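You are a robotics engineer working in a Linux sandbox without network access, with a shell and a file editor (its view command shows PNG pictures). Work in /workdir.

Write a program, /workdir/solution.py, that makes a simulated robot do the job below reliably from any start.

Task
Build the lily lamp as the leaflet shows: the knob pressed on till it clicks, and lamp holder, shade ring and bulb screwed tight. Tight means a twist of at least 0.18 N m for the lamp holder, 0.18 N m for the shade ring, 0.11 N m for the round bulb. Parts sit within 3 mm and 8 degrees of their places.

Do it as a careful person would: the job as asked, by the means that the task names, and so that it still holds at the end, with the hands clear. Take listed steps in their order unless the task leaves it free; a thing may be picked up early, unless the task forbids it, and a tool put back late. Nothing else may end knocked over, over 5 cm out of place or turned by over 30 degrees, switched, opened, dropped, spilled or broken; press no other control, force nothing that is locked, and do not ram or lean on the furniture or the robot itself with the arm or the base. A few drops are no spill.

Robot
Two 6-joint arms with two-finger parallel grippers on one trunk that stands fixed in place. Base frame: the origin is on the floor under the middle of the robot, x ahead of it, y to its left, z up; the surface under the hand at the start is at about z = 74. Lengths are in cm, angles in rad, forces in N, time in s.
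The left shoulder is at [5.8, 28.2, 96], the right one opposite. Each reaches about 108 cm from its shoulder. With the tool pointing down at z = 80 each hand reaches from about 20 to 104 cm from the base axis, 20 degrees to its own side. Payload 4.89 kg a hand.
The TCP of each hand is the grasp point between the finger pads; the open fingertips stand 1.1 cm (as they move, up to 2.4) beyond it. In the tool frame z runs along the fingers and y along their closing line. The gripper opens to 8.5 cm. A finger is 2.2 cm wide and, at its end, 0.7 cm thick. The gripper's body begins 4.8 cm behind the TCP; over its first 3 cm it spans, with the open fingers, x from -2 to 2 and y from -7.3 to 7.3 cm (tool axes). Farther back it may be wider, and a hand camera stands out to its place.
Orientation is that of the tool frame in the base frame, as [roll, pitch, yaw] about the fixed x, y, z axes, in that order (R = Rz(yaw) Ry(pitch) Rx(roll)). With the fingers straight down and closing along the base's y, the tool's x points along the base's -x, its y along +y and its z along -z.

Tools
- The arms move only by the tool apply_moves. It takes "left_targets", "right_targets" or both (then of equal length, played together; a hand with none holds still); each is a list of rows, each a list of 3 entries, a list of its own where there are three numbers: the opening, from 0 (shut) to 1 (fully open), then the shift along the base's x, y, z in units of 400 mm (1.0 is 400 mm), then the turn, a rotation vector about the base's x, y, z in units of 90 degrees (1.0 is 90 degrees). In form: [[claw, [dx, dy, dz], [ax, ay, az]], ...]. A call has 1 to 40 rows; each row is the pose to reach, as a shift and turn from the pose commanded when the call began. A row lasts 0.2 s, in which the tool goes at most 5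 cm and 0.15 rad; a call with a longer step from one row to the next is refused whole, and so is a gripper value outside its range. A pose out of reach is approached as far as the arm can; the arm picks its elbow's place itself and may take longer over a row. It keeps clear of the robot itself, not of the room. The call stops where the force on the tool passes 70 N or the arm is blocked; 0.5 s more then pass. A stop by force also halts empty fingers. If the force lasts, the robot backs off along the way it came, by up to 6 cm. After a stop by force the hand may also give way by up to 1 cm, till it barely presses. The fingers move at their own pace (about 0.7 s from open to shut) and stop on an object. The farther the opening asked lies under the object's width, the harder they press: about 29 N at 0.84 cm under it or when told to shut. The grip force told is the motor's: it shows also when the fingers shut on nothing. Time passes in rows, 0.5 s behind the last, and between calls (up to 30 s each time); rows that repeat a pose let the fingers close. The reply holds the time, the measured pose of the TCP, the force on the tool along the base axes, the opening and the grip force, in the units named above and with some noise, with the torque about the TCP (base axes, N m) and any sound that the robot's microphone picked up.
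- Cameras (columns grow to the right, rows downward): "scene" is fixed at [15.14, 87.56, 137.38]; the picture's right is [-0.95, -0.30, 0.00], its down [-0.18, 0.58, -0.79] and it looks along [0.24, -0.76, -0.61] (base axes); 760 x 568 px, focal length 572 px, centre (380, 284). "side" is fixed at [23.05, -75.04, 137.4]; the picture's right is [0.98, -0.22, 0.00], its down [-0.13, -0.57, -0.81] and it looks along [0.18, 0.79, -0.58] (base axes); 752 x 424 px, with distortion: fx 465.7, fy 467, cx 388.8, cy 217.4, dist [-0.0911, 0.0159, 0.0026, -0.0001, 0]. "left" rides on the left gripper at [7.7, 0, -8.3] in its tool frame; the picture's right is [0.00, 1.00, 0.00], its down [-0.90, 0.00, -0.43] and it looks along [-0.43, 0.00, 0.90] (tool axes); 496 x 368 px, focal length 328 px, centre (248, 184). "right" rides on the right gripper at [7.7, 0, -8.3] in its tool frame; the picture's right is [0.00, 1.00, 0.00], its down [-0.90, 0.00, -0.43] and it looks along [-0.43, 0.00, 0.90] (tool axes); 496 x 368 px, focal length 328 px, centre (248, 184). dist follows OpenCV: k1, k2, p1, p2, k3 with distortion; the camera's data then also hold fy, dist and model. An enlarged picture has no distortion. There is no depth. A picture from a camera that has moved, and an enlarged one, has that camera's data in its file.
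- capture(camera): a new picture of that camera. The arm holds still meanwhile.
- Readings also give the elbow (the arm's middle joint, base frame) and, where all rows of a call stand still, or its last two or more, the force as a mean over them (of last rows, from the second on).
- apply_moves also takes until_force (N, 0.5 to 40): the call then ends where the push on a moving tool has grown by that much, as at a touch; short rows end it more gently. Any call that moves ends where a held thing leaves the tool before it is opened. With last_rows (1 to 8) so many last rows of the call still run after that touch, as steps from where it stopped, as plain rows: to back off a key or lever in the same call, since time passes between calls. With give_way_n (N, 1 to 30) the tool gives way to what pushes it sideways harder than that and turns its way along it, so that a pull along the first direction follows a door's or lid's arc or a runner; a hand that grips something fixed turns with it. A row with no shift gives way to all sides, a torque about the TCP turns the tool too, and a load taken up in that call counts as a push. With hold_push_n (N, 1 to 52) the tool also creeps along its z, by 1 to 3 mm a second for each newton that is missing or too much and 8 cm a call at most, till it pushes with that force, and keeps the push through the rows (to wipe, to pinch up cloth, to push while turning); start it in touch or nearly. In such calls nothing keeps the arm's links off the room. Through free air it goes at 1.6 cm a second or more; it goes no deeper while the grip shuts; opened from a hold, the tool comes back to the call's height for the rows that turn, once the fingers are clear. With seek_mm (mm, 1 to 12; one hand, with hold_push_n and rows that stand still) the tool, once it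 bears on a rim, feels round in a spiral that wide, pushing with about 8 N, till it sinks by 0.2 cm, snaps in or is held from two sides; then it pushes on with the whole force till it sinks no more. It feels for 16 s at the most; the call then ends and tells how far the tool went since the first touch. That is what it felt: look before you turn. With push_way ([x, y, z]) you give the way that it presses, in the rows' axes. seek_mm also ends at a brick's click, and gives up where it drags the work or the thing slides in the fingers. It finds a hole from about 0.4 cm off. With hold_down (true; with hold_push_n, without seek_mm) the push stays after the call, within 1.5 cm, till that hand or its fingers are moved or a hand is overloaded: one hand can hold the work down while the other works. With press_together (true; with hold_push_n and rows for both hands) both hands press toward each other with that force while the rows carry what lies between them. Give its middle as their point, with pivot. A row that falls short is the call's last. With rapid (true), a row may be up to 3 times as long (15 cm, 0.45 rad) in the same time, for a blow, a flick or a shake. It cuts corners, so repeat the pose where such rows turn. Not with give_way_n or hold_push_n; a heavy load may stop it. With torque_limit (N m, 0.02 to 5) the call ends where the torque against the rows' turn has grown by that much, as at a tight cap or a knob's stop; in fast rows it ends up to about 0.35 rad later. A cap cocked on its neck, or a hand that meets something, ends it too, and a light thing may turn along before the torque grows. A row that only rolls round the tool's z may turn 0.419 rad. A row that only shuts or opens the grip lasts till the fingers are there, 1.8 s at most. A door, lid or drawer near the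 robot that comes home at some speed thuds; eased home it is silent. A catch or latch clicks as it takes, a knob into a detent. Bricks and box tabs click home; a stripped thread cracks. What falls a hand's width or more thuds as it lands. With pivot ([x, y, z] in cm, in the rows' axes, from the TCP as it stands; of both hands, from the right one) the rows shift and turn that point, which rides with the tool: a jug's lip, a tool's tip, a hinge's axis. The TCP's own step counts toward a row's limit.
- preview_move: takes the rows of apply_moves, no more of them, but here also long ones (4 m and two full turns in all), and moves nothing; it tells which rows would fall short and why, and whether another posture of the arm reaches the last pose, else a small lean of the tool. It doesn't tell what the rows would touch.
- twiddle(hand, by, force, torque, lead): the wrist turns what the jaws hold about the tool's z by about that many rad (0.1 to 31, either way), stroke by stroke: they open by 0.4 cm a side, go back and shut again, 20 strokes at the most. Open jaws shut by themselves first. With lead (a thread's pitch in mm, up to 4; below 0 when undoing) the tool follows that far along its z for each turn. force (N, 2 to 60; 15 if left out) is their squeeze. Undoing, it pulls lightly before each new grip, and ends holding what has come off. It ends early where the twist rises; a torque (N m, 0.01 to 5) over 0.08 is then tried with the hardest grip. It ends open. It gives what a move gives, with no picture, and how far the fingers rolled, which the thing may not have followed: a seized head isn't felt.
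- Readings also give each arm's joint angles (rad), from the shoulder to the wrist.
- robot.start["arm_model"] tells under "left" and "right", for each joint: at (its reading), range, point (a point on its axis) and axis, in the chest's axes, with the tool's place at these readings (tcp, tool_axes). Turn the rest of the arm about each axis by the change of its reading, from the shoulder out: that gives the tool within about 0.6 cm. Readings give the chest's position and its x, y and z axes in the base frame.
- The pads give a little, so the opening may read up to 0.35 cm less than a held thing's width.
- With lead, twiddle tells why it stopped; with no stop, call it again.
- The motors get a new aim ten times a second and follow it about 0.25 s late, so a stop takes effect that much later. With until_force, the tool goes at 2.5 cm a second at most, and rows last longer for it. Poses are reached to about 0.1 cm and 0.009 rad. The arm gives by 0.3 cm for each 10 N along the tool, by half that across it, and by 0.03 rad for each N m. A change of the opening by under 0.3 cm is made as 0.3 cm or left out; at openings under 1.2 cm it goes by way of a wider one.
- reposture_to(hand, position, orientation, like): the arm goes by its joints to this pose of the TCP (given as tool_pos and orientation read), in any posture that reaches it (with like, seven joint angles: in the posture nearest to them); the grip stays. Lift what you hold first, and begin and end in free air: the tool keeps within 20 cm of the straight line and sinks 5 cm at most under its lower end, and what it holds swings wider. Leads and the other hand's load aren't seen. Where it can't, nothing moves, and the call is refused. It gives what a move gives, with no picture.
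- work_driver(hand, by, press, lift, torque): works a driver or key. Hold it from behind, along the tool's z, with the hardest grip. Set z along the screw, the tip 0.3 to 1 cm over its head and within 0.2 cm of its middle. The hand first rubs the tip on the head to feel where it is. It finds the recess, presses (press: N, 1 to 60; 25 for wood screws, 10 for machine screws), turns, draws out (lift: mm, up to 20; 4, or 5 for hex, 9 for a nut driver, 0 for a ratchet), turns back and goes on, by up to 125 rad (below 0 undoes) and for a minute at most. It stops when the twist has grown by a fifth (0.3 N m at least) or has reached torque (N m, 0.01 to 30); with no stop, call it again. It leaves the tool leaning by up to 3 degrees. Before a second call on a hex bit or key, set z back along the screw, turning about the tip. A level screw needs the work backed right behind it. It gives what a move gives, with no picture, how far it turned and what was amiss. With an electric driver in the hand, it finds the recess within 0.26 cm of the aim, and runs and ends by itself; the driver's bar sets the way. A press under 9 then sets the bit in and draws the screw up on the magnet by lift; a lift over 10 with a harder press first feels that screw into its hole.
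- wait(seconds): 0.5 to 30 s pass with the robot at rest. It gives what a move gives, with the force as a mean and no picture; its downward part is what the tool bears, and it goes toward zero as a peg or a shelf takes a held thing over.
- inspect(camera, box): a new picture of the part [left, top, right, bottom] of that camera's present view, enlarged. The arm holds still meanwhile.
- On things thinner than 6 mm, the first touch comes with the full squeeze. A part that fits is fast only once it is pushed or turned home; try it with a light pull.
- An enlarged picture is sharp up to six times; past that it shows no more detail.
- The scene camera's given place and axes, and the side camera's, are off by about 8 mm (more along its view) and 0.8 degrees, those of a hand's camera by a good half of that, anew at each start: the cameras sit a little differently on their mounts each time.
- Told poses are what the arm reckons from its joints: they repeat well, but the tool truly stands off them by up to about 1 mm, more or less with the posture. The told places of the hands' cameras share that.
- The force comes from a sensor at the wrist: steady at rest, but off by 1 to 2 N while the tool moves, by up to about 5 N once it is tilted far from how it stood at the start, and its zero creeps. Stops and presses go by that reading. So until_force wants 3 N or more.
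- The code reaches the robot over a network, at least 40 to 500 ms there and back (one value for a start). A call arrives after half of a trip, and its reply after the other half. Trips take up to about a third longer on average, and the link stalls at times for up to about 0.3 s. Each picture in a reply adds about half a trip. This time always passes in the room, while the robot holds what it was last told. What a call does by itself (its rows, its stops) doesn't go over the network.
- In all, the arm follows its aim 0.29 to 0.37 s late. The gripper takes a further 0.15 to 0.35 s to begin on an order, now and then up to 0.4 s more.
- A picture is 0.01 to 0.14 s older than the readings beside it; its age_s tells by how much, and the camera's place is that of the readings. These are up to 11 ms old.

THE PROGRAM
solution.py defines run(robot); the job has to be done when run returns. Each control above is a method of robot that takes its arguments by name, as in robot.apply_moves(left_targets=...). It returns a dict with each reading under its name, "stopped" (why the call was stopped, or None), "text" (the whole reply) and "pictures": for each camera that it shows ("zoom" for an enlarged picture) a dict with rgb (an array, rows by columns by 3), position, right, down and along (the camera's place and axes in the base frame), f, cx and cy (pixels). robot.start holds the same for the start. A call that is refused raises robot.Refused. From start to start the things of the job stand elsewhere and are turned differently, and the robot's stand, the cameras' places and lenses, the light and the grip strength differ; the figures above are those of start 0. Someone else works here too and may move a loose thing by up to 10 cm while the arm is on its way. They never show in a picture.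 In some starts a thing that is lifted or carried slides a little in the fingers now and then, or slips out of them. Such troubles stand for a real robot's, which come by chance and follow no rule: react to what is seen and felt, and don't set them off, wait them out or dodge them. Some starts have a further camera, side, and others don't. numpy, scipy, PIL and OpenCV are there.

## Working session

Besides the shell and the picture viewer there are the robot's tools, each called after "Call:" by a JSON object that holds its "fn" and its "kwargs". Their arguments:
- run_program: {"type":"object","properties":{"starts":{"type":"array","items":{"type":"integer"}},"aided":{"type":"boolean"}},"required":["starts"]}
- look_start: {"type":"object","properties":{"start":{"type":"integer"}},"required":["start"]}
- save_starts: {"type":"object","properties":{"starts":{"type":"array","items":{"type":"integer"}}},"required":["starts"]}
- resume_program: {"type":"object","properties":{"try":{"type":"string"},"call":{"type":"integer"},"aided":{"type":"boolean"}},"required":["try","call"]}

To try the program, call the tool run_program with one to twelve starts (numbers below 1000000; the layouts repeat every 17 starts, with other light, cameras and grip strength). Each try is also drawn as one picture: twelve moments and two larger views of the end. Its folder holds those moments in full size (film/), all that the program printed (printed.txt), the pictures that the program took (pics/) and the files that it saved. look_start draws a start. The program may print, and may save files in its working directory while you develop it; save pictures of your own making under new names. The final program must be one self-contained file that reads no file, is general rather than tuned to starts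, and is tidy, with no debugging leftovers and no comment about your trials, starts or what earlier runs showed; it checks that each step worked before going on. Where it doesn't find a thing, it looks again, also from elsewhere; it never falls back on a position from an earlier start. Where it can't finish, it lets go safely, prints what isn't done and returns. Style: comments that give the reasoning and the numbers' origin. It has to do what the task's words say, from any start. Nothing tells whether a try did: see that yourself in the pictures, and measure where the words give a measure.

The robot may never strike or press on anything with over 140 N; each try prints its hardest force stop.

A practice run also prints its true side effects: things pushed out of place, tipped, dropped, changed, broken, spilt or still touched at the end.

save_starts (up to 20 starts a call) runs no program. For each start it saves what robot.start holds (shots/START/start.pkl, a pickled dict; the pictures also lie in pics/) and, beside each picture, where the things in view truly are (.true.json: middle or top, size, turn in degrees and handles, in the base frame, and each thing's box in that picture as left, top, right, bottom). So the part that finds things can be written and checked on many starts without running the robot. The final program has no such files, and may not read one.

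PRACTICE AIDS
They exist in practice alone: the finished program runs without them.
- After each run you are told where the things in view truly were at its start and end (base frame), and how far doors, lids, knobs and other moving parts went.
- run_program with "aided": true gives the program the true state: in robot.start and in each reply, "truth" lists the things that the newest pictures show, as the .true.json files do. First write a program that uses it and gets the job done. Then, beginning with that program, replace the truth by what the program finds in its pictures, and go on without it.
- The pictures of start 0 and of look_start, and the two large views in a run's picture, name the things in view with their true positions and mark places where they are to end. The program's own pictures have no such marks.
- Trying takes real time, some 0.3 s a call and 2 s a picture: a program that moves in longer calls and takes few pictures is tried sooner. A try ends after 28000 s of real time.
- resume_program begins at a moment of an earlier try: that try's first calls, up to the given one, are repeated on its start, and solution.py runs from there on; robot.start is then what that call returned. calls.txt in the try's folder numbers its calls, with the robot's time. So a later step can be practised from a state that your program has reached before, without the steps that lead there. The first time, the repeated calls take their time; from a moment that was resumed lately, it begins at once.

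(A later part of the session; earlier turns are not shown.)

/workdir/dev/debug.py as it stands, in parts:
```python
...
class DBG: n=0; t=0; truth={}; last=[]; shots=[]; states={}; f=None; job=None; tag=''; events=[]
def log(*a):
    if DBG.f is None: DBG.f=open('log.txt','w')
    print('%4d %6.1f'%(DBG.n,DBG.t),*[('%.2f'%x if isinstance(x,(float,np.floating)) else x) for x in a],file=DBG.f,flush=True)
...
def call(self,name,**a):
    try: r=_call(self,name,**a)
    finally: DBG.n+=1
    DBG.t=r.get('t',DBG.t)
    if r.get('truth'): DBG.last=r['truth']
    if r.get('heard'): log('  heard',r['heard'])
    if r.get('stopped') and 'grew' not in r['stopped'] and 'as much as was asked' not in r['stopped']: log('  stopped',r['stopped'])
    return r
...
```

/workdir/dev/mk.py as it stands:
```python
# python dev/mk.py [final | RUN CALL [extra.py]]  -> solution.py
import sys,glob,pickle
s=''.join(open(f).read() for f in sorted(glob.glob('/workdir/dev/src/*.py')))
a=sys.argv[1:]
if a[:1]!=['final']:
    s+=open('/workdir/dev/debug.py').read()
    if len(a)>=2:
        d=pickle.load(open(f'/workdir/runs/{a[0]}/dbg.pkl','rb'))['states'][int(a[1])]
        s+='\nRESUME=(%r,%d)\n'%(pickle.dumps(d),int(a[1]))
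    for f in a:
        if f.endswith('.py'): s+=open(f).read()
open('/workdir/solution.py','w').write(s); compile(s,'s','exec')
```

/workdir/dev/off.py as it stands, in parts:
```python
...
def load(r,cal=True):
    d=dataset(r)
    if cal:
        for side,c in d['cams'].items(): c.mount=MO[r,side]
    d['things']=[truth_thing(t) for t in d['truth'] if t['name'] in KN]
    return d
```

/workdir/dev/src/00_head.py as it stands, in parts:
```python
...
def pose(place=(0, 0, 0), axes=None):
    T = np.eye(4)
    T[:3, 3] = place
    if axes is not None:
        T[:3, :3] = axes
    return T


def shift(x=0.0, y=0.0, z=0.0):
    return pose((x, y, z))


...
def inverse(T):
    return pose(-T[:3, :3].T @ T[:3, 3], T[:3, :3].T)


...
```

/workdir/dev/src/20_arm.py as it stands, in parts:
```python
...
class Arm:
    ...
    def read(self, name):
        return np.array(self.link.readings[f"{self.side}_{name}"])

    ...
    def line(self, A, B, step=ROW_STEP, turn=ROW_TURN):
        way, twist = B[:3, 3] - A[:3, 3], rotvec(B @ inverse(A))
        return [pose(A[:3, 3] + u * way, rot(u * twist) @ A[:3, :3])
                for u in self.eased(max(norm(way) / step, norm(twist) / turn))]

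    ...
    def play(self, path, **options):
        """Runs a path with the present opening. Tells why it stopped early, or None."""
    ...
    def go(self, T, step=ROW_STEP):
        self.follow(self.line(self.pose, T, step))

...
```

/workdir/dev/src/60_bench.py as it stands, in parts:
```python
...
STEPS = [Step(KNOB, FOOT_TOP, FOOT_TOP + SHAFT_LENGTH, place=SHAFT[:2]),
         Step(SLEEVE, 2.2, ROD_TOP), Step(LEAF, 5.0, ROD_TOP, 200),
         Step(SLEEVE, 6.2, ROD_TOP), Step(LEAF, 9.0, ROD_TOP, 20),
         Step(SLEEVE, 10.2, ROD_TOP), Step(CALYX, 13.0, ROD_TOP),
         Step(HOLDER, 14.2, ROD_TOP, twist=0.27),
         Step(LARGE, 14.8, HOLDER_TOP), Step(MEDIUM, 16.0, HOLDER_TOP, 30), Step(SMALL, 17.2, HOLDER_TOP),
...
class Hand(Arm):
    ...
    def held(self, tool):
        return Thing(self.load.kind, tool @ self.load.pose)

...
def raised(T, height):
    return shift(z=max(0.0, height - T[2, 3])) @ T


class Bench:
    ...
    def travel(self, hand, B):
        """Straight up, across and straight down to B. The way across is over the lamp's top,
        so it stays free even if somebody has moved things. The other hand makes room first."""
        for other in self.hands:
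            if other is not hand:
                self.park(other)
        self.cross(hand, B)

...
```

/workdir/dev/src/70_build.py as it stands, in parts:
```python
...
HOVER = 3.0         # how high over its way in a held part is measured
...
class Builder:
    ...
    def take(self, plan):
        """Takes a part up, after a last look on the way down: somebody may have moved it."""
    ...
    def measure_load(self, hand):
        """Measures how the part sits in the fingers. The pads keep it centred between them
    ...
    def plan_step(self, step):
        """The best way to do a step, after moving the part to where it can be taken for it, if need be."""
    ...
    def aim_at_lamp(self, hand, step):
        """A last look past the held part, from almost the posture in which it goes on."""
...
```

```bash
cd /workdir && ls runs | tail -30 && cat runs/017_start18/log.txt | cut -c1-220
```

```text
011_start9
012_start9
013_start9
014_start18
014_start20
014_start28
015_start17
015_start22
015_start25
015_start26
015_start29
015_start31
015_start33
015_start35
016_start17
016_start22
016_start26
016_start29
017_start18
017_start19
017_start20
017_start21
017_start22
017_start23
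017_start24
017_start25
017_start26
017_start27
017_start28
017_start29
   4    9.3 board [70.72  5.82] 0.04 foot [74.22  4.83]
  15   46.3 calib left [ 0.17 -0.    0.27] [-0.51  0.15  0.01] err [0.05 0.06 0.  ] tilt 0/0 yawerr 0.1
  24   75.3 calib right [-0.35  0.1  -0.4 ] [-0.55  0.16  0.11] err [-0.07  0.03  0.  ] tilt 0/0 yawerr -0.1
  24   75.3 == take_stock
  43  138.8 examine leaf [58.25 49.64 75.7 ] -> [58.1  49.73 74.77] tilt 35 err [0.02 0.06 0.01] tilt 35/35 yawerr 4.5
  47  147.7 examine large whorl [76.07 36.59 76.67] -> [76.02 36.59 76.7 ] tilt 0 err [0.02 0.09 0.  ] tilt 0/0 yawerr 0.2
  51  156.5 examine sleeve [50.64 33.66 75.39] -> [50.57 33.73 75.09] tilt 90 err [-0.03  0.03 -0.01] tilt 90/90
  55  165.0 examine sleeve [63.87 31.99 76.27] -> [63.83 31.95 76.29] tilt 0 err [ 0.03  0.05 -0.01] tilt 0/0
  59  172.9 examine leaf [57.15 25.37 76.12] -> [57.18 25.45 76.15] tilt 0 err [-0.04  0.05 -0.  ] tilt 0/0 yawerr 0.2
  63  182.5 examine calyx [81.83 19.01 75.44] -> [81.83 19.   75.48] tilt 0 err [0.04 0.07 0.  ] tilt 0/0 yawerr 0.1
  67  192.6 examine shade ring [59.93 16.89 75.5 ] -> [59.94 16.98 75.49] tilt 0 err [ 0.04  0.08 -0.01] tilt 0/0
  71  201.2 examine sleeve [54.51 14.46 76.27] -> [54.52 14.54 76.29] tilt 0 err [ 0.02  0.04 -0.01] tilt 0/0
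  75  208.7 examine lamp holder [62.59  9.83 77.35] -> [62.66  9.84 77.36] tilt 0 err [0.06 0.04 0.06] tilt 0/0
  79  216.7 examine knob [56.33  6.05 75.69] -> [56.31  6.13 75.7 ] tilt 0 err [ 0.01  0.03 -0.  ] tilt 0/0
  84  233.0 examine medium whorl [ 77.06 -12.1   77.04] -> [ 77.06 -12.15  77.02] tilt 0 err [-0.04  0.05 -0.  ] tilt 0/0 yawerr 0.4
  88  241.9 examine bulb [ 63.46 -24.51  76.53] -> [ 63.51 -24.49  76.53] tilt 71 err [0.01 0.11 0.03] tilt 71/71
  92  250.0 examine small whorl [ 60.02 -33.09  77.17] -> [ 60.13 -33.12  77.17] tilt 0 err [ 0.03  0.08 -0.  ] tilt 0/0 yawerr -0.3
  92  250.0 stock 13 + 0
  92  250.0 == mount 0 knob
  97  266.9     fit_lamp n 463 worth 0.71
  97  266.9   sight left moved [0.06 0.02] 0.36 err [-0.01  0.05  0.  ] tilt 0/0 yawerr 0.3
  97  266.9   take knob left [56.31  6.13 75.7 ] lean 10 10 cost 0.75
 100  274.0     fit take worth 0.72 shift [-0.02  0.01  0.  ] turn [ 0.    0.   -0.24]
 100  274.0     agreement 0.93
 103  287.2   took gap 2.20
 105  290.9     fit measure_load worth 0.78 shift [0.07 0.01 0.14] turn [ 0.39 -1.19  1.3 ]
 105  290.9   load moved [-0.01  0.   -0.  ] [ 0.3   1.25 -1.27] old err [-0.01  0.03 -0.  ] tilt 0/0 new err [-0.01  0.02 -0.  ] tilt 1/0
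 106  290.9     fit_lamp n 177 worth 0.75
 106  290.9   aim moved [ 0.02 -0.03] 0.00 err [0.02 0.02 0.  ] tilt 0/0 yawerr 0.3
 108  301.1   heard snap
 108  301.1     feel False (25, 0.1) bottom [-2.58 -3.38  1.9 ] F [-3.4  5.1 22.7]
 108  301.1 PRINT Setback: the knob met nothing where it should sit.
 108  301.1 == put_back
 109  305.0   heard pop
 109  305.0 PRINT Setback: the left arm didn't get through: out of reach.
 109  305.0 == put_back
 113  321.1 == take_stock
 131  375.1 examine leaf [58.24 49.57 75.7 ] -> [58.12 49.72 74.71] tilt 35 err [ 0.04  0.05 -0.05] tilt 35/35 yawerr 4.4
 135  384.2 examine large whorl [76.05 36.54 76.67] -> [76.01 36.56 76.7 ] tilt 0 err [0.01 0.06 0.  ] tilt 0/0 yawerr 0.2
 139  393.3 examine sleeve [50.69 33.74 75.39] -> [50.56 33.75 75.09] tilt 90 err [-0.04  0.05 -0.01] tilt 90/90
 143  401.6 examine sleeve [63.84 31.92 76.27] -> [63.81 31.95 76.29] tilt 0 err [ 0.01  0.05 -0.01] tilt 0/0
 147  409.6 examine leaf [57.19 25.43 76.12] -> [57.19 25.43 76.15] tilt 0 err [-0.03  0.04  0.  ] tilt 0/0 yawerr 0.2
 151  418.6 examine calyx [81.43 18.82 76.66] -> [81.81 18.97 75.48] tilt 0 err [0.01 0.04 0.  ] tilt 0/0 yawerr 0.1
 155  428.4 examine shade ring [59.91 16.94 75.51] -> [59.96 16.98 75.49] tilt 0 err [ 0.06  0.08 -0.01] tilt 0/0
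 159  436.9 examine sleeve [54.41 14.62 76.28] -> [54.52 14.53 76.29] tilt 0 err [ 0.02  0.03 -0.01] tilt 0/0
 163  444.6 examine lamp holder [62.61  9.83 77.35] -> [62.67  9.84 77.36] tilt 0 err [0.07 0.04 0.06] tilt 0/0
 167  452.7 examine knob [56.38  6.14 75.7 ] -> [56.33  6.13 75.7 ] tilt 0 err [ 0.03  0.03 -0.  ] tilt 0/0
 172  468.7 examine medium whorl [ 77.04 -12.12  77.03] -> [ 77.11 -12.14  77.02] tilt 0 err [ 0.01  0.06 -0.  ] tilt 0/0 yawerr 0.5
 176  477.4 examine bulb [ 63.43 -24.51  76.53] -> [ 63.49 -24.49  76.53] tilt 71 err [-0.01  0.11  0.03] tilt 71/71
 180  485.2 examine small whorl [ 59.98 -33.08  77.17] -> [ 60.12 -33.14  77.17] tilt 0 err [ 0.02  0.06 -0.  ] tilt 0/0 yawerr -0.3
 180  485.2 stock 13 + 0
 180  485.2 == mount 0 knob
 180  485.2   take knob left [56.33  6.13 75.7 ] lean 10 10 cost 0.75
 184  501.2     fit take worth 0.72 shift [-0.05 -0.02  0.  ] turn [-0.    0.    0.25]
 184  501.2     agreement 0.93
 187  514.5   took gap 2.16
 189  518.1     fit measure_load worth 0.78 shift [0.07 0.01 0.1 ] turn [ 0.23 -0.77  0.23]
 189  518.1   load moved [0.01 0.   0.01] [ 0.06  0.8  -0.22] old err [-0.04  0.    0.03] tilt 0/0 new err [-0.03  0.    0.02] tilt 1/0
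 190  518.1     fit_lamp n 176 worth 0.72
 190  518.1   aim moved [-0.15 -0.01] -0.29 err [-0.03  0.01  0.  ] tilt 0/0 yawerr -0.0
 192  528.1   heard snap
 192  528.1     feel False (25, 0.1) bottom [-2.58 -3.37  1.9 ] F [-6.6  4.2 22.1]
 192  528.1 PRINT Setback: the knob met nothing where it should sit.
 192  528.1 == put_back
 193  532.0   heard pop
 193  532.0 Traceback (most recent call last):
  File "solution.py", line 1893, in run
    else: _run(robot)
          ~~~~^^^^^^^
  File "solution.py", line 1785, in run
    Builder(robot).build()
    ~~~~~~~~~~~~~~~~~~~~^^
  File "solution.py", line 1779, in build
    self.put_all_back()
    ~~~~~~~~~~~~~~~~~^^
  File "solution.py", line 1761, in put_all_back
    self.put_back(hand)
    ~~~~~~~~~~~~~^^^^^^
  File "solution.py", line 1826, in g
    try: r=f(*a,**k)
           ~^^^^^^^^
  File "solution.py", line 1653, in put_back
    self.bench.travel(hand, way[0])
    ~~~~~~~~~~~~~~~~~^^^^^^^^^^^^^^
  File "solution.py", line 1328, in travel
    self.cross(hand, B)
    ~~~~~~~~~~^^^^^^^^^
  File "solution.py", line 1343, in cross
    return hand.follow(hand.line(A, ends[0]) + across + hand.line(ends[1], B))
           ~~~~~~~~~~~^^^^^^^^^^^^^^^^^^^^^^^^^^^^^^^^^^^^^^^^^^^^^^^^^^^^^^^^
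  File "solution.py", line 452, in follow
    raise Setback(f"the {self.side} arm didn't get through: {stopped or 'out of reach'}")
<run_path>.Setback: the left arm didn't get through: out of reach

 193  532.0 END []
```

```bash
cd /workdir && for s in 23 24; do echo "#### $s"; grep -n "" runs/017_start$s/log.txt | grep -v -e examine -e agreement -e fit_lamp | cut -c1-200 | head -50; done
```

```text
#### 23
1:   4    8.4 board [70.84  4.83] 0.77 foot [74.34  4.88]
2:  15   41.5 calib left [ 0.14  0.06 -0.37] [ 0.08  0.44 -0.06] err [0.02 0.01 0.  ] tilt 0/0 yawerr 0.2
3:  24   67.2 calib right [ 0.41 -0.1   0.21] [ 0.   -0.07 -0.22] err [-0.   -0.01  0.  ] tilt 0/0 yawerr -0.1
4:  24   67.2 == take_stock
18:  92  219.7 stock 13 + 0
19:  92  219.7 == mount 0 knob
20:  92  219.7   take knob right [ 52.05 -23.43  74.8 ] lean 10 10 cost 0.76
21:  95  226.9     fit take worth 0.75 shift [ 0.   -0.01  0.  ] turn [-0.    0.   -0.17]
23:  98  238.6   took gap 2.21
24: 100  242.6     fit measure_load worth 0.82 shift [-0.07 -0.01  0.12] turn [ 0.01  1.24 -0.44]
25: 100  242.6   load moved [-0.03 -0.01 -0.02] [0.07 1.24 0.42] old err [-0.09  0.03  0.01] tilt 0/0 new err [-0.07  0.01  0.04] tilt 1/0
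27: 101  242.6   aim moved [-0.05  0.02] 0.16 err [-0.05  0.01  0.  ] tilt 0/0 yawerr 0.0
28: 103  251.3     feel False (25, 0.1) bottom [-2.51 -3.36  1.91] F [-1.5 -3.4 20.7]
29: 103  251.3 PRINT Setback: the knob met nothing where it should sit.
30: 103  251.3 == put_back
31: 104  255.5 PRINT Setback: the right arm didn't get through: out of reach.
32: 104  255.5 == put_back
33: 108  270.4 == take_stock
47: 176  418.9 stock 13 + 0
48: 176  418.9 == mount 0 knob
49: 176  418.9   take knob right [ 52.06 -23.44  74.79] lean 10 10 cost 0.76
50: 179  425.1     fit take worth 0.75 shift [-0.02  0.04  0.  ] turn [0.   0.   0.03]
52: 182  436.7   took gap 2.21
53: 184  440.7     fit measure_load worth 0.82 shift [-0.07 -0.01  0.13] turn [0.05 1.19 0.47]
54: 184  440.7   load moved [-0.04 -0.01 -0.03] [-0.13  1.19 -0.45] old err [0.02 0.06 0.01] tilt 0/0 new err [0.05 0.05 0.04] tilt 1/0
56: 185  440.7   aim moved [0.02 0.  ] 0.19 err [-0.03  0.01  0.  ] tilt 0/0 yawerr 0.2
57: 187  449.2   heard snap
58: 187  449.2     feel False (25, 0.1) bottom [-2.57 -3.43  1.89] F [-5.1 -3.2 21.4]
59: 187  449.2 PRINT Setback: the knob met nothing where it should sit.
60: 187  449.2 == put_back
61: 188  450.9   stopped stopped in row 6 (right hand): the held thing left the tool; the commanded pose is now the measured one
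62: 188  450.9 Traceback (most recent call last):
63:  File "solution.py", line 1893, in run
64:    else: _run(robot)
65:          ~~~~^^^^^^^
66:  File "solution.py", line 1785, in run
67:    Builder(robot).build()
68:    ~~~~~~~~~~~~~~~~~~~~^^
69:  File "solution.py", line 1779, in build
70:    self.put_all_back()
71:    ~~~~~~~~~~~~~~~~~^^
72:  File "solution.py", line 1761, in put_all_back
73:    self.put_back(hand)
74:    ~~~~~~~~~~~~~^^^^^^
75:  File "solution.py", line 1826, in g
76:    try: r=f(*a,**k)
77:           ~^^^^^^^^
78:  File "solution.py", line 1653, in put_back
79:    self.bench.travel(hand, way[0])
80:    ~~~~~~~~~~~~~~~~~^^^^^^^^^^^^^^
#### 24
1:   4    9.3 board [50.14  6.42] 0.61 foot [53.64  6.46]
2:  17   48.6 calib left [-0.37  0.51  0.14] [ 0.2   0.24 -0.58] err [-0.04 -0.01  0.  ] tilt 0/0 yawerr 0.2
3:  30   87.4 calib right [ 0.35 -0.05  0.12] [-0.04 -0.5   0.14] err [-0.05 -0.01  0.  ] tilt 0/0 yawerr -0.1
4:  30   87.4 == take_stock
18:  98  257.5 stock 13 + 0
19:  98  257.5 == mount 0 knob
20:  98  257.5   take knob right [44.5  -8.25 75.69] lean 10 10 cost 0.75
21: 101  266.1     fit take worth 0.78 shift [ 0.04 -0.    0.  ] turn [-0.    0.   -0.06]
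23: 104  278.3   took gap 2.16
24: 106  281.6     fit measure_load worth 0.84 shift [-0.13 -0.    0.1 ] turn [-0.01  1.22  0.07]
25: 106  281.6   load moved [ 0.01 -0.01  0.01] [-0.01  1.22 -0.07] old err [ 0.09  0.03 -0.02] tilt 0/0 new err [ 0.07  0.02 -0.04] tilt 1/0
27: 107  281.6   aim moved [-0.01 -0.03] 0.27 err [-0.07 -0.04  0.  ] tilt 0/0 yawerr 0.1
28: 109  291.3   heard snap
29: 109  291.3     feel False (25, 0.1) bottom [-2.46 -3.42  1.85] F [-3.5 -2.5 23.6]
30: 109  291.3 PRINT Setback: the knob met nothing where it should sit.
31: 109  291.3 == put_back
32: 110  294.8   heard pop
33: 110  294.8 PRINT Setback: the right arm didn't get through: out of reach.
34: 110  294.8 == put_back
35: 114  310.3 == take_stock
49: 182  474.9 stock 13 + 0
50: 182  474.9 == mount 0 knob
51: 182  474.9   take knob right [44.45 -8.29 75.69] lean 10 10 cost 0.75
52: 185  482.6     fit take worth 0.77 shift [-0.01 -0.02  0.  ] turn [0.   0.   0.17]
54: 188  495.0   took gap 2.16
55: 190  498.3     fit measure_load worth 0.84 shift [-0.07 -0.    0.09] turn [0.01 1.13 0.8 ]
56: 190  498.3   load moved [-0.02 -0.   -0.01] [-0.17  1.13 -0.78] old err [ 0.01  0.03 -0.02] tilt 0/0 new err [ 0.02  0.03 -0.01] tilt 1/0
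58: 191  498.3   aim moved [-0.13 -0.17] -0.14 err [ 0.   -0.01  0.  ] tilt 0/0 yawerr -0.0
59: 193  508.0   heard snap
60: 193  508.0     feel True (25, 0.1) bottom [-2.49 -3.44  1.92] F [-0.1  0.1  1.7]
62: 199  518.6   sight right moved [-0.04  0.03] 0.43 err [-0.03  0.02  0.  ] tilt 0/0 yawerr 0.4
63: 199  518.6     fit confirm worth 0.81 shift [-0.01  0.02  0.07] turn [-0.59 -0.41  0.01]
64: 199  518.6   confirm err [-0.05  0.06 -0.  ] tilt 0/0
65: 199  518.6 == mount 1 sleeve
67: 204  537.2   sight left moved [-0.02  0.01] 0.55 err [-0.05  0.03  0.  ] tilt 0/0 yawerr 1.0
68: 204  537.2   take sleeve left [35.67 16.15 76.29] lean 30 30 cost 1.69
69: 207  543.3     fit take worth 0.83 shift [-0.    0.03 -0.  ] turn [ 0.01 -0.01  0.3 ]
71: 210  555.9   took gap 2.16
72: 212  559.0     fit measure_load worth 0.83 shift [0.02 0.01 0.03] turn [-0.34  0.13  1.35]
73: 212  559.0   load moved [0.01 0.01 0.01] [ 0.63 -0.36 -1.2 ] old err [ 0.01  0.03 -0.03] tilt 0/0 new err [ 0.03  0.04 -0.03] tilt 1/0
75: 213  559.0   aim moved [ 0.03 -0.06] -1.09 err [-0.02 -0.03  0.  ] tilt 0/0 yawerr -0.1
76: 215  565.3     feel False (3.5, 0.1) bottom [ 0.02  0.01 14.3 ] F [ 0.1 -0.8  0.1]
77: 216  572.4     feel False (10, 0.4) bottom [ 0.03 -0.01  2.7 ] F [-0.2 -0.9  0.1]
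78: 217  574.9     feel True (4, 0.1) bottom [ 0.02 -0.03  2.23] F [ 0.5 -0.6  0.6]
80: 223  587.6   sight left moved [0.02 0.03] 0.68 err [ 0. -0.  0.] tilt 0/0 yawerr 0.6
81: 223  587.6     fit confirm worth 0.73 shift [ 0.   -0.05 -0.01] turn [-1.13 -0.96 -6.16]
82: 223  587.6   confirm err [ 0.    0.1  -0.01] tilt 0/0
83: 223  587.6 == mount 2 leaf
84: 223  587.6   take leaf left [33.37 49.1  76.15] lean 30 30 cost 1.72
85: 226  597.5     fit take worth 0.80 shift [-0.02 -0.01 -0.  ] turn [ 0.    0.   -0.12]
```

```bash
cd /workdir && for s in 20 24 27; do echo "#### $s"; grep -v -e examine -e agreement -e fit_lamp runs/017_start$s/log.txt | cut -c1-200 | grep -B48 -A3 "doesn't go on" | head -70 | awk 'NR<=28 || NR>44' ; done
```

```text
#### 20
 168  445.7   confirm err [0.13 0.05 0.  ] tilt 0/0 yawerr -0.3
 168  445.7 == mount 3 sleeve
 168  445.7   take sleeve left [32.77 14.59 76.29] lean 30 30 cost 1.69
 171  456.2     fit take worth 0.86 shift [ 0.   -0.01  0.  ] turn [-0.01  0.   -0.  ]
 174  468.4   took gap 2.11
 176  471.2     fit measure_load worth 0.85 shift [0.02 0.02 0.07] turn [ 0.15 -0.09  0.97]
 176  471.2   load moved [-0.03 -0.01 -0.02] [ 0.48 -0.17 -0.85] old err [ 0.1  -0.06 -0.  ] tilt 0/0 new err [ 0.12 -0.03  0.  ] tilt 0/0
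 177  471.2   aim moved [0.01 0.  ] -0.71 err [ 0.07 -0.04  0.  ] tilt 0/0 yawerr -0.0
 179  476.8     feel False (3.5, 0.1) bottom [ 0.04 -0.01 14.25] F [-0.5  0.7  0.5]
 180  481.6     feel False (10, 0.4) bottom [-0.01  0.01  6.67] F [-1.2 -0.4  0.5]
 181  484.4     feel True (4, 0.1) bottom [-0.01 -0.04  5.96] F [-0.7 -0.1  0.9]
 187  496.2   sight left moved [ 0.01 -0.  ] 0.26 err [ 0.08 -0.04  0.  ] tilt 0/0 yawerr 0.3
 187  496.2     fit confirm worth 0.74 shift [ 0.04  0.03 -0.01] turn [-0.47 -0.07  5.43]
 187  496.2   confirm err [ 0.08 -0.04 -0.01] tilt 0/0
 187  496.2 == mount 4 leaf
 187  496.2   take leaf left [32.55 34.5  76.15] lean 20 20 cost 1.30
 190  501.9     fit take worth 0.84 shift [ 0.01 -0.02  0.  ] turn [0.   0.   0.01]
 193  513.5   took gap 2.42
 195  517.1     fit measure_load worth 0.69 shift [ 0.   -0.08 -0.14] turn [ 0.46  0.57 -0.98]
 195  517.1     fit measure_load worth 0.34 shift [-0.15  0.06  0.25] turn [ 1.67  2.06 -0.77]
 195  517.1     fit measure_load worth 0.69 shift [ 0.03 -0.1   0.22] turn [ 0.82  0.99 -1.06]
 195  517.1     fit measure_load worth 0.62 shift [ 0.   -0.07 -0.19] turn [ 2.68  3.17 -0.7 ]
 195  517.1     fit measure_load worth 0.69 shift [ 0.47  0.06 -0.15] turn [0.53 0.68 5.87]
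 195  517.1     fit measure_load worth 0.64 shift [-0.16 -0.08 -0.16] turn [ 0.65  0.79 -3.26]
 195  517.1     fit measure_load worth 0.36 shift [ 0.   -0.08 -0.56] turn [ 5.44  6.58 -0.99]
 195  517.1     fit measure_load worth 0.68 shift [-0.02 -0.06 -0.49] turn [ 0.03 -0.06 -0.8 ]
 195  517.1     fit measure_load worth 0.68 shift [-0.02 -0.06  0.26] turn [-4.07 -4.92 -0.97]
 195  517.1     fit measure_load worth 0.69 shift [-0.44 -0.27 -0.14] turn [ 0.45  0.51 -7.83]
 237  585.2     feel True (3.5, 0.1) bottom [-0.28 -0.19 14.99] F [-0.5 -0.7  0.7]
 240  589.8     feel True (3.5, 0.1) bottom [-0.07 -0.35 14.99] F [-0.7 -0.6  0.7]
 243  594.5     feel True (3.5, 0.1) bottom [ 0.15 -0.35 14.98] F [-0.8 -1.   0.8]
 246  599.2     feel True (3.5, 0.1) bottom [ 0.31 -0.2  15.  ] F [-0.8 -0.6  0.3]
 247  600.4 PRINT Setback: the leaf doesn't go on.
 247  600.4 == put_back
 251  616.3 == take_stock
 302  740.9 stock 9 + 4
#### 24
 185  482.6     fit take worth 0.77 shift [-0.01 -0.02  0.  ] turn [0.   0.   0.17]
 188  495.0   took gap 2.16
 190  498.3     fit measure_load worth 0.84 shift [-0.07 -0.    0.09] turn [0.01 1.13 0.8 ]
 190  498.3   load moved [-0.02 -0.   -0.01] [-0.17  1.13 -0.78] old err [ 0.01  0.03 -0.02] tilt 0/0 new err [ 0.02  0.03 -0.01] tilt 1/0
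 191  498.3   aim moved [-0.13 -0.17] -0.14 err [ 0.   -0.01  0.  ] tilt 0/0 yawerr -0.0
 193  508.0   heard snap
 193  508.0     feel True (25, 0.1) bottom [-2.49 -3.44  1.92] F [-0.1  0.1  1.7]
 199  518.6   sight right moved [-0.04  0.03] 0.43 err [-0.03  0.02  0.  ] tilt 0/0 yawerr 0.4
 199  518.6     fit confirm worth 0.81 shift [-0.01  0.02  0.07] turn [-0.59 -0.41  0.01]
 199  518.6   confirm err [-0.05  0.06 -0.  ] tilt 0/0
 199  518.6 == mount 1 sleeve
 204  537.2   sight left moved [-0.02  0.01] 0.55 err [-0.05  0.03  0.  ] tilt 0/0 yawerr 1.0
 204  537.2   take sleeve left [35.67 16.15 76.29] lean 30 30 cost 1.69
 207  543.3     fit take worth 0.83 shift [-0.    0.03 -0.  ] turn [ 0.01 -0.01  0.3 ]
 210  555.9   took gap 2.16
 212  559.0     fit measure_load worth 0.83 shift [0.02 0.01 0.03] turn [-0.34  0.13  1.35]
 212  559.0   load moved [0.01 0.01 0.01] [ 0.63 -0.36 -1.2 ] old err [ 0.01  0.03 -0.03] tilt 0/0 new err [ 0.03  0.04 -0.03] tilt 1/0
 213  559.0   aim moved [ 0.03 -0.06] -1.09 err [-0.02 -0.03  0.  ] tilt 0/0 yawerr -0.1
 215  565.3     feel False (3.5, 0.1) bottom [ 0.02  0.01 14.3 ] F [ 0.1 -0.8  0.1]
 216  572.4     feel False (10, 0.4) bottom [ 0.03 -0.01  2.7 ] F [-0.2 -0.9  0.1]
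 217  574.9     feel True (4, 0.1) bottom [ 0.02 -0.03  2.23] F [ 0.5 -0.6  0.6]
 223  587.6   sight left moved [0.02 0.03] 0.68 err [ 0. -0.  0.] tilt 0/0 yawerr 0.6
 223  587.6     fit confirm worth 0.73 shift [ 0.   -0.05 -0.01] turn [-1.13 -0.96 -6.16]
 223  587.6   confirm err [ 0.    0.1  -0.01] tilt 0/0
 223  587.6 == mount 2 leaf
 223  587.6   take leaf left [33.37 49.1  76.15] lean 30 30 cost 1.72
 226  597.5     fit take worth 0.80 shift [-0.02 -0.01 -0.  ] turn [ 0.    0.   -0.12]
 229  609.9   took gap 2.39
 273  689.8     feel True (3.5, 0.1) bottom [-0.23 -0.22 14.98] F [-0.8  1.7  1.3]
 276  694.8     feel True (3.5, 0.1) bottom [-0.08 -0.3  14.99] F [-0.7  2.   1.4]
 279  699.8     feel True (3.5, 0.1) bottom [ 0.13 -0.32 14.97] F [-0.8  1.7  1.4]
 282  704.9     feel True (3.5, 0.1) bottom [ 0.29 -0.12 14.98] F [-0.9  1.5  1.4]
 283  706.2 PRINT Setback: the leaf doesn't go on.
 283  706.2 == put_back
 288  726.9 END []
#### 27
 222  623.0   load moved [-0.01  0.01 -0.01] [ 0.4  -0.95  0.32] old err [-0.1  -0.01  0.04] tilt 0/180 new err [-0.1  -0.    0.06] tilt 1/180
 223  623.0   aim moved [0. 0.] 0.00 err [-0.17  0.13  0.  ] tilt 0/0 yawerr 1.9
 225  628.8     feel True (3.5, 0.1) bottom [ 0.05 -0.01 14.85] F [ 1.7  0.1 -1.6]
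 228  634.7     feel True (3.5, 0.1) bottom [ 0.14 -0.03 14.86] F [ 1.6  0.3 -2.1]
 231  640.2     feel True (3.5, 0.1) bottom [ 0.11  0.08 14.93] F [ 1.2  0.4 -1.3]
 234  645.9     feel True (3.5, 0.1) bottom [-0.04  0.13 14.99] F [ 1.1  0.9 -1.7]
 237  651.5     feel True (3.5, 0.1) bottom [-0.21  0.04 14.99] F [ 1.6  0.6 -1.3]
 240  657.5     feel True (3.5, 0.1) bottom [-0.01 -0.13 14.86] F [ 1.5  1.  -1.8]
 243  664.3     feel False (3.5, 0.1) bottom [ 0.09 -0.14 14.3 ] F [ 1.6  0.6 -1.9]
 244  667.6     feel False (10, 0.4) bottom [ 0.05 -0.16 10.65] F [ 1.7  0.8 -2. ]
 245  670.1     feel True (4, 0.1) bottom [ 0.07 -0.15 10.27] F [ 1.7  0.7 -0.6]
 251  682.3   sight left moved [-0.02 -0.03] -0.30 err [-0.2  0.1  0. ] tilt 0/0 yawerr 1.6
 251  682.3     fit confirm worth 0.61 shift [ 0.06 -0.06 -0.08] turn [ 0.69  0.86 -4.01]
 251  682.3   confirm err [-0.2   0.1  -0.01] tilt 0/180
 251  682.3 == mount 6 calyx
 251  682.3   take calyx left [56.7  22.25 75.48] lean 0 0 cost 0.30
 254  688.4     fit take worth 0.77 shift [ 0.01 -0.05 -0.  ] turn [0.01 0.01 0.07]
 257  701.4   took gap 2.52
 259  704.4     fit measure_load worth 0.65 shift [ 0.   -0.01  0.02] turn [-0.57  0.35  0.13]
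 259  704.4     fit measure_load worth 0.65 shift [ 0.16 -0.47  0.03] turn [-0.56  0.4   0.13]
 259  704.4     fit measure_load worth 0.64 shift [ 0.01 -0.02  0.5 ] turn [-0.6   0.25  0.15]
 259  704.4     fit measure_load worth 0.65 shift [-0.01  0.03  0.06] turn [7.48 3.12 0.03]
 259  704.4     fit measure_load worth 0.65 shift [-0.05  0.03  0.02] turn [-0.47  0.39  7.  ]
 259  704.4     fit measure_load worth 0.38 shift [0.01 0.02 0.07] turn [-0.54 -0.21 -3.11]
 259  704.4     fit measure_load worth 0.64 shift [-0.16  0.46  0.01] turn [-0.58  0.29  0.14]
 259  704.4     fit measure_load worth 0.65 shift [-0.    0.   -0.47] turn [-0.52  0.44  0.11]
 259  704.4     fit measure_load worth 0.65 shift [ 0.01 -0.04 -0.03] turn [-8.63 -2.43  0.24]
 259  704.4     fit measure_load worth 0.65 shift [ 0.06 -0.04  0.02] turn [-0.66  0.31 -6.74]
 301  785.1     feel True (3.5, 0.1) bottom [-0.25 -0.14 14.97] F [-0.2  0.5  0.7]
 304  790.9     feel True (3.5, 0.1) bottom [-0.08 -0.3  14.9 ] F [-0.7  0.8 -0.2]
 307  796.7     feel True (3.5, 0.1) bottom [ 0.14 -0.3  14.87] F [-0.8  1.   0.3]
 310  802.2     feel True (3.5, 0.1) bottom [ 0.32 -0.26 14.95] F [-0.7  0.   0.3]
 311  803.7 PRINT Setback: the calyx doesn't go on.
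 311  803.7 == put_back
 315  819.8 == take_stock
 358  930.6 stock 7 + 6
```

```bash
cd /workdir && echo 20; awk '$1>=195 && $1<=222' runs/017_start20/log.txt | grep -v "fit measure" | cut -c1-200; echo 24;  awk '$1>=229 && $1<=258' runs/017_start24/log.txt | cut -c1-200; echo 27;  awk '$1>=259 && $1<=290' runs/017_start27/log.txt | grep -v "fit measure"| cut -c1-200; grep -e calib -e sight -e "aim moved" runs/017_start27/log.txt | cut -c1-200
```

```text
20
 195  517.1   load moved [-0.04 -0.   -0.03] [-0.32  0.73  0.92] old err [0.11 0.06 0.03] tilt 0/0 yawerr 0.3 new err [ 0.09  0.01 -0.  ] tilt 1/0 yawerr -0.7
 196  517.1     fit_lamp n 259 worth 0.74
 196  517.1   aim moved [0.01 0.  ] -0.16 err [ 0.09 -0.04  0.  ] tilt 0/0 yawerr 0.1
 198  522.0     feel True (3.5, 0.1) bottom [ 0.03 -0.02 14.77] F [-1.2 -0.8  0.7]
 201  527.1     feel True (3.5, 0.1) bottom [ 0.07 -0.   14.85] F [-0.8 -0.3  0.8]
 204  532.1     feel True (3.5, 0.1) bottom [ 0.06  0.1  14.86] F [-1.5 -1.2  0.5]
 207  537.0     feel True (3.5, 0.1) bottom [-0.09  0.11 14.84] F [-0.6 -1.4  0.6]
 210  542.1     feel True (3.5, 0.1) bottom [-0.1   0.01 14.76] F [-0.4 -0.9  0. ]
 213  547.0     feel True (3.5, 0.1) bottom [-0.03 -0.13 14.87] F [-1.2 -0.7  0.7]
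 216  552.1     feel True (3.5, 0.1) bottom [ 0.06 -0.09 14.88] F [-1.1 -0.5  0.3]
 219  556.8     feel True (3.5, 0.1) bottom [ 0.3   0.01 14.99] F [-0.5 -1.   1.1]
 222  561.5     feel True (3.5, 0.1) bottom [ 0.27  0.19 14.99] F [-0.4 -0.9  0.9]
24
 229  609.9   took gap 2.39
 231  614.8     fit measure_load worth 0.79 shift [-0.02  0.03  0.21] turn [ 1.33 -0.24  0.26]
 231  614.8   load moved [-0.05  0.02 -0.04] [ 0.17 -1.35 -0.21] old err [ 0.03 -0.02 -0.02] tilt 0/1 yawerr 0.2 new err [0.   0.03 0.07] tilt 2/1 yawerr 0.4
 232  614.8     fit_lamp n 259 worth 0.74
 232  614.8   aim moved [-0.06 -0.01] -0.64 err [-0.06 -0.02  0.  ] tilt 0/0 yawerr -0.1
 234  621.5     feel True (3.5, 0.1) bottom [ 0.    0.01 14.34] F [0.  2.2 0.9]
 237  627.1     feel True (3.5, 0.1) bottom [ 0.13  0.   14.85] F [-0.6  0.9  0.7]
 240  632.6     feel True (3.5, 0.1) bottom [ 0.07  0.14 14.82] F [-0.5  0.6  1.4]
 243  638.0     feel True (3.5, 0.1) bottom [-0.02  0.09 14.77] F [0.1 0.7 0.8]
 246  643.0     feel True (3.5, 0.1) bottom [-0.14 -0.05 14.92] F [-0.3  1.3  0.9]
 249  648.2     feel True (3.5, 0.1) bottom [-0.12 -0.16 14.95] F [-0.2  1.5  0.8]
 252  653.5     feel True (3.5, 0.1) bottom [ 0.08 -0.05 14.85] F [-0.9  1.5  0.8]
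 255  658.6     feel True (3.5, 0.1) bottom [ 0.36  0.06 14.97] F [-0.7  1.6  1.3]
 258  663.9     feel True (3.5, 0.1) bottom [ 0.3   0.21 14.96] F [-0.3  1.3  1.3]
27
 259  704.4   load moved [-0.02  0.   -0.01] [ 0.52 -0.42 -0.13] old err [-0.11 -0.07  0.06] tilt 0/1 yawerr -0.7 new err [-0.1  -0.08  0.08] tilt 1/1 yawerr -0.5
 260  704.4     fit_lamp n 104 worth 0.68
 260  704.4   aim moved [ 0.1  -0.02] -0.03 err [-0.1   0.09  0.  ] tilt 0/0 yawerr 1.6
 262  711.7     feel True (3.5, 0.1) bottom [ 0.05 -0.02 14.34] F [-1.5 -0.6 -0.7]
 265  717.8     feel True (3.5, 0.1) bottom [ 0.15 -0.04 14.85] F [-1.5 -0.2  1. ]
 268  723.4     feel True (3.5, 0.1) bottom [ 0.09  0.1  14.95] F [-0.7 -0.3  0.5]
 271  728.9     feel True (3.5, 0.1) bottom [-0.09  0.2  14.97] F [-0.5 -0.5  0.5]
 274  734.8     feel True (3.5, 0.1) bottom [-0.05 -0.04 14.82] F [-0.5 -0.5  0.8]
 277  740.8     feel True (3.5, 0.1) bottom [-0.05 -0.18 14.78] F [-0.1  0.2  0. ]
 280  746.5     feel True (3.5, 0.1) bottom [ 0.15 -0.18 14.86] F [-0.9  0.2  0.4]
 283  752.0     feel True (3.5, 0.1) bottom [ 0.31  0.01 14.98] F [-0.8  0.2  0.5]
 286  757.5     feel True (3.5, 0.1) bottom [ 0.34  0.18 14.96] F [-1.1 -0.6  1.2]
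 289  763.2     feel True (3.5, 0.1) bottom [ 0.12  0.37 14.98] F [-0.4 -0.1  0.6]
  17   50.4 calib left [-0.28 -0.11 -0.51] [-0.06  0.31  0.05] err [-0.1   0.07  0.  ] tilt 0/0 yawerr 0.0
  30   91.0 calib right [ 0.28  0.36 -0.  ] [-0.59  0.14 -0.04] err [0.01 0.1  0.  ] tilt 0/0 yawerr 0.1
 103  298.6   sight left moved [-0.14  0.02] 0.28 err [-0.13  0.12  0.  ] tilt 0/0 yawerr 0.4
 112  321.2   aim moved [ 0.09 -0.1 ] -0.22 err [-0.03  0.02  0.  ] tilt 0/0 yawerr 0.2
 120  343.3   sight left moved [-0.1   0.11] 1.08 err [-0.13  0.13  0.  ] tilt 0/0 yawerr 1.3
 129  368.1   aim moved [ 0.1  -0.11] -0.46 err [-0.04  0.01  0.  ] tilt 0/0 yawerr 0.8
 139  397.9   sight left moved [-0.09  0.11] 0.26 err [-0.12  0.13  0.  ] tilt 0/0 yawerr 1.1
 148  423.0   aim moved [ 0.08 -0.14] 0.16 err [-0.05 -0.02  0.  ] tilt 0/0 yawerr 1.2
 158  451.2   sight left moved [-0.11  0.12] -0.14 err [-0.15  0.11  0.  ] tilt 0/0 yawerr 1.1
 167  478.4   aim moved [ 0.03 -0.07] 0.07 err [-0.12  0.03  0.  ] tilt 0/0 yawerr 1.2
 177  504.7   sight left moved [-0.02  0.08] -0.20 err [-0.14  0.11  0.  ] tilt 0/0 yawerr 1.0
 186  536.5   aim moved [ 0.01 -0.08] -0.36 err [-0.13  0.03  0.  ] tilt 0/0 yawerr 0.6
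 214  596.7   sight left moved [-0.05  0.1 ] 1.31 err [-0.17  0.13  0.  ] tilt 0/0 yawerr 1.9
 223  623.0   aim moved [0. 0.] 0.00 err [-0.17  0.13  0.  ] tilt 0/0 yawerr 1.9
 251  682.3   sight left moved [-0.02 -0.03] -0.30 err [-0.2  0.1  0. ] tilt 0/0 yawerr 1.6
 260  704.4   aim moved [ 0.1  -0.02] -0.03 err [-0.1   0.09  0.  ] tilt 0/0 yawerr 1.6
 368  958.9   aim moved [-0.03 -0.02] -1.71 err [-0.12  0.07  0.  ] tilt 0/0 yawerr -0.1
 378  983.9   sight left moved [-0.01  0.04] 1.62 err [-0.13  0.11  0.  ] tilt 0/0 yawerr 1.5
 383 1000.4   sight right moved [0.09 0.01] -0.08 err [-0.05  0.12  0.  ] tilt 0/0 yawerr 1.4
 392 1027.0   aim moved [ 0.04 -0.03] 0.52 err [-0.01  0.09  0.  ] tilt 0/0 yawerr 1.9
 442 1164.3   sight right moved [0.01 0.02] -1.21 err [0.   0.11 0.  ] tilt 0/0 yawerr 0.7
 447 1181.4   sight left moved [-0.11 -0.01] -0.50 err [-0.11  0.1   0.  ] tilt 0/0 yawerr 0.2
 456 1206.7   aim moved [-0.02 -0.1 ] 0.04 err [-0.13  0.    0.  ] tilt 0/0 yawerr 0.3
```

```bash
cd /workdir && cat > dev/x_seek.py <<'EOF'

def resumed(job):
    bench=job.bench; step=STEPS[len(bench.mounted)]; link=job.link
    plan=job.plan_step(step); hand=plan.arm; seat=inverse(bench.foot)@plan.goal
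    job.take(plan)
    bench.travel(hand, shift(z=step.depth+HOVER)@bench.foot@seat@inverse(hand.load.pose))
    job.measure_load(hand); job.aim_at_lamp(hand,step)
    aim=bench.foot@seat@inverse(hand.load.pose)
    still=[0,[0,0,0],[0,0,0]]
    def bottom(): return hand.held(hand.pose).pose[:3,3]-bench.foot[:3,3]
    def up(off=(0,0)):
        for _ in range(2): hand.play(hand.line(hand.pose,raised(hand.pose,aim[2,3]+step.depth+0.5),0.5))
        hand.go(shift(*off,step.depth+0.3)@aim,1.0)
    # force signal
    for off in [(0,0),(0.12,0),(0,-0.2)]:
        up(off)
        r=link.call('apply_moves',**{hand.side+'_targets':[still]*5}); F0=hand.read('contact_force'); M0=hand.read('moment')
        log('OFF',off,F0,M0)
        for k in range(12):
            row=[0,[0,0,(-0.25 if k==0 else -0.07)/40],[0,0,0]]
            r=link.call('apply_moves',**{hand.side+'_targets':[row]*5})
            F=hand.read('contact_force')-F0
            log('  step',k,bottom(),'F',F,'M',np.round(hand.read('moment')-M0,3).tolist())
            if F[2]>9: break
    log(r['text'])
    for off in [(0,0),(0.12,0),(0,-0.2),(-0.3,0)]:
        up(off); t=DBG.t
        r=link.call('apply_moves',**{hand.side+'_targets':[still]*3},hold_push_n=4,seek_mm=4,push_way=[0,0,-1])
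        log('SEEK',off,DBG.t-t,bottom(),hand.read('contact_force'),r['text'][:500].replace('\n',' | '))
        up(); hand.go(shift(z=step.depth+HOVER)@aim,1.0); job.measure_load(hand); job.aim_at_lamp(hand,step); aim=bench.foot@seat@inverse(hand.load.pose)
EOF
python dev/mk.py 017_start20 187 dev/x_seek.py && grep -n "^ *18[5-9]" runs/017_start20/calls.txt | cut -c1-150
```

```text
185:185 492.8 s inspect
186:186 496.2 s apply_moves
187:187 496.3 s inspect
188:188 498.5 s apply_moves
189:189 501.9 s apply_moves
```

Call:
{"fn": "resume_program", "kwargs": {"try": "017_start20", "call": 187, "aided": true}}

```text
start 20: the program ran to its end; ended at 694 s after 97 calls; force stops 0; side effects: lamp leaf is still touched; picture: runs/018_start20/film.png
truly, at the start (base frame, cm): lamp foot middle [49.0, 10.0, 82.4], turned -90.0 degrees; stem sleeve middle [32.7, 14.6, 76.3], turned 13.0 degrees; stem leaf middle [33.9, 48.6, 76.2], turned -97.0 degrees; stem sleeve middle [39.6, 17.5, 76.3], turned 164.0 degrees; stem leaf middle [32.5, 34.4, 76.2], turned -90.0 degrees; stem sleeve middle [32.5, -6.8, 76.3], turned 171.0 degrees; green star calyx middle [56.5, 23.0, 75.5], turned -90.0 degrees; large petal whorl middle [51.0, 41.5, 76.8], turned -90.0 degrees; medium petal whorl middle [53.0, -8.5, 77.1], turned -90.0 degrees; small petal whorl middle [46.6, -28.1, 77.3], turned 50.0 degrees; lamp holder middle [36.2, -0.5, 77.3], turned 117.0 degrees; shade ring middle [27.3, 6.1, 75.2], turned 48.0 degrees; round bulb middle [28.4, -25.6, 76.2], turned -166.0 degrees; dimmer knob middle [27.3, 30.9, 74.8], turned -30.0 degrees; lily lamp leaflet middle [78.0, 14.4, 87.3], turned -99.0 degrees; lamp work board middle [46.0, 10.0, 75.2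], turned -90.0 degrees
truly, at the end (base frame, cm): lamp foot middle [49.0, 9.9, 82.4], turned -90.0 degrees; stem sleeve middle [49.0, 9.9, 82.5], turned 13.0 degrees; stem leaf middle [47.6, 13.7, 81.2], turned 111.0 degrees; stem sleeve middle [39.6, 17.5, 76.3], turned 164.0 degrees; stem leaf middle [50.4, 6.1, 94.2], turned -70.0 degrees; stem sleeve middle [49.0, 9.9, 78.5], turned 176.0 degrees; green star calyx middle [56.5, 23.0, 75.5], turned -90.0 degrees; large petal whorl middle [51.0, 41.5, 76.8], turned -90.0 degrees; medium petal whorl middle [53.0, -8.5, 77.1], turned -90.0 degrees; small petal whorl middle [46.6, -28.1, 77.3], turned 50.0 degrees; lamp holder middle [36.2, -0.5, 77.3], turned 117.0 degrees; shade ring middle [27.3, 6.1, 75.2], turned 48.0 degrees; round bulb middle [28.4, -25.6, 76.2], turned -166.0 degrees; dimmer knob middle [46.4, 6.5, 77.9], turned -106.0 degrees; lamp work board middle [46.0, 10.0, 75.2], turned -90.0 degrees; lily lamp leaflet middle [78.0, 14.4, 87.3], turned -99.0 degrees
```

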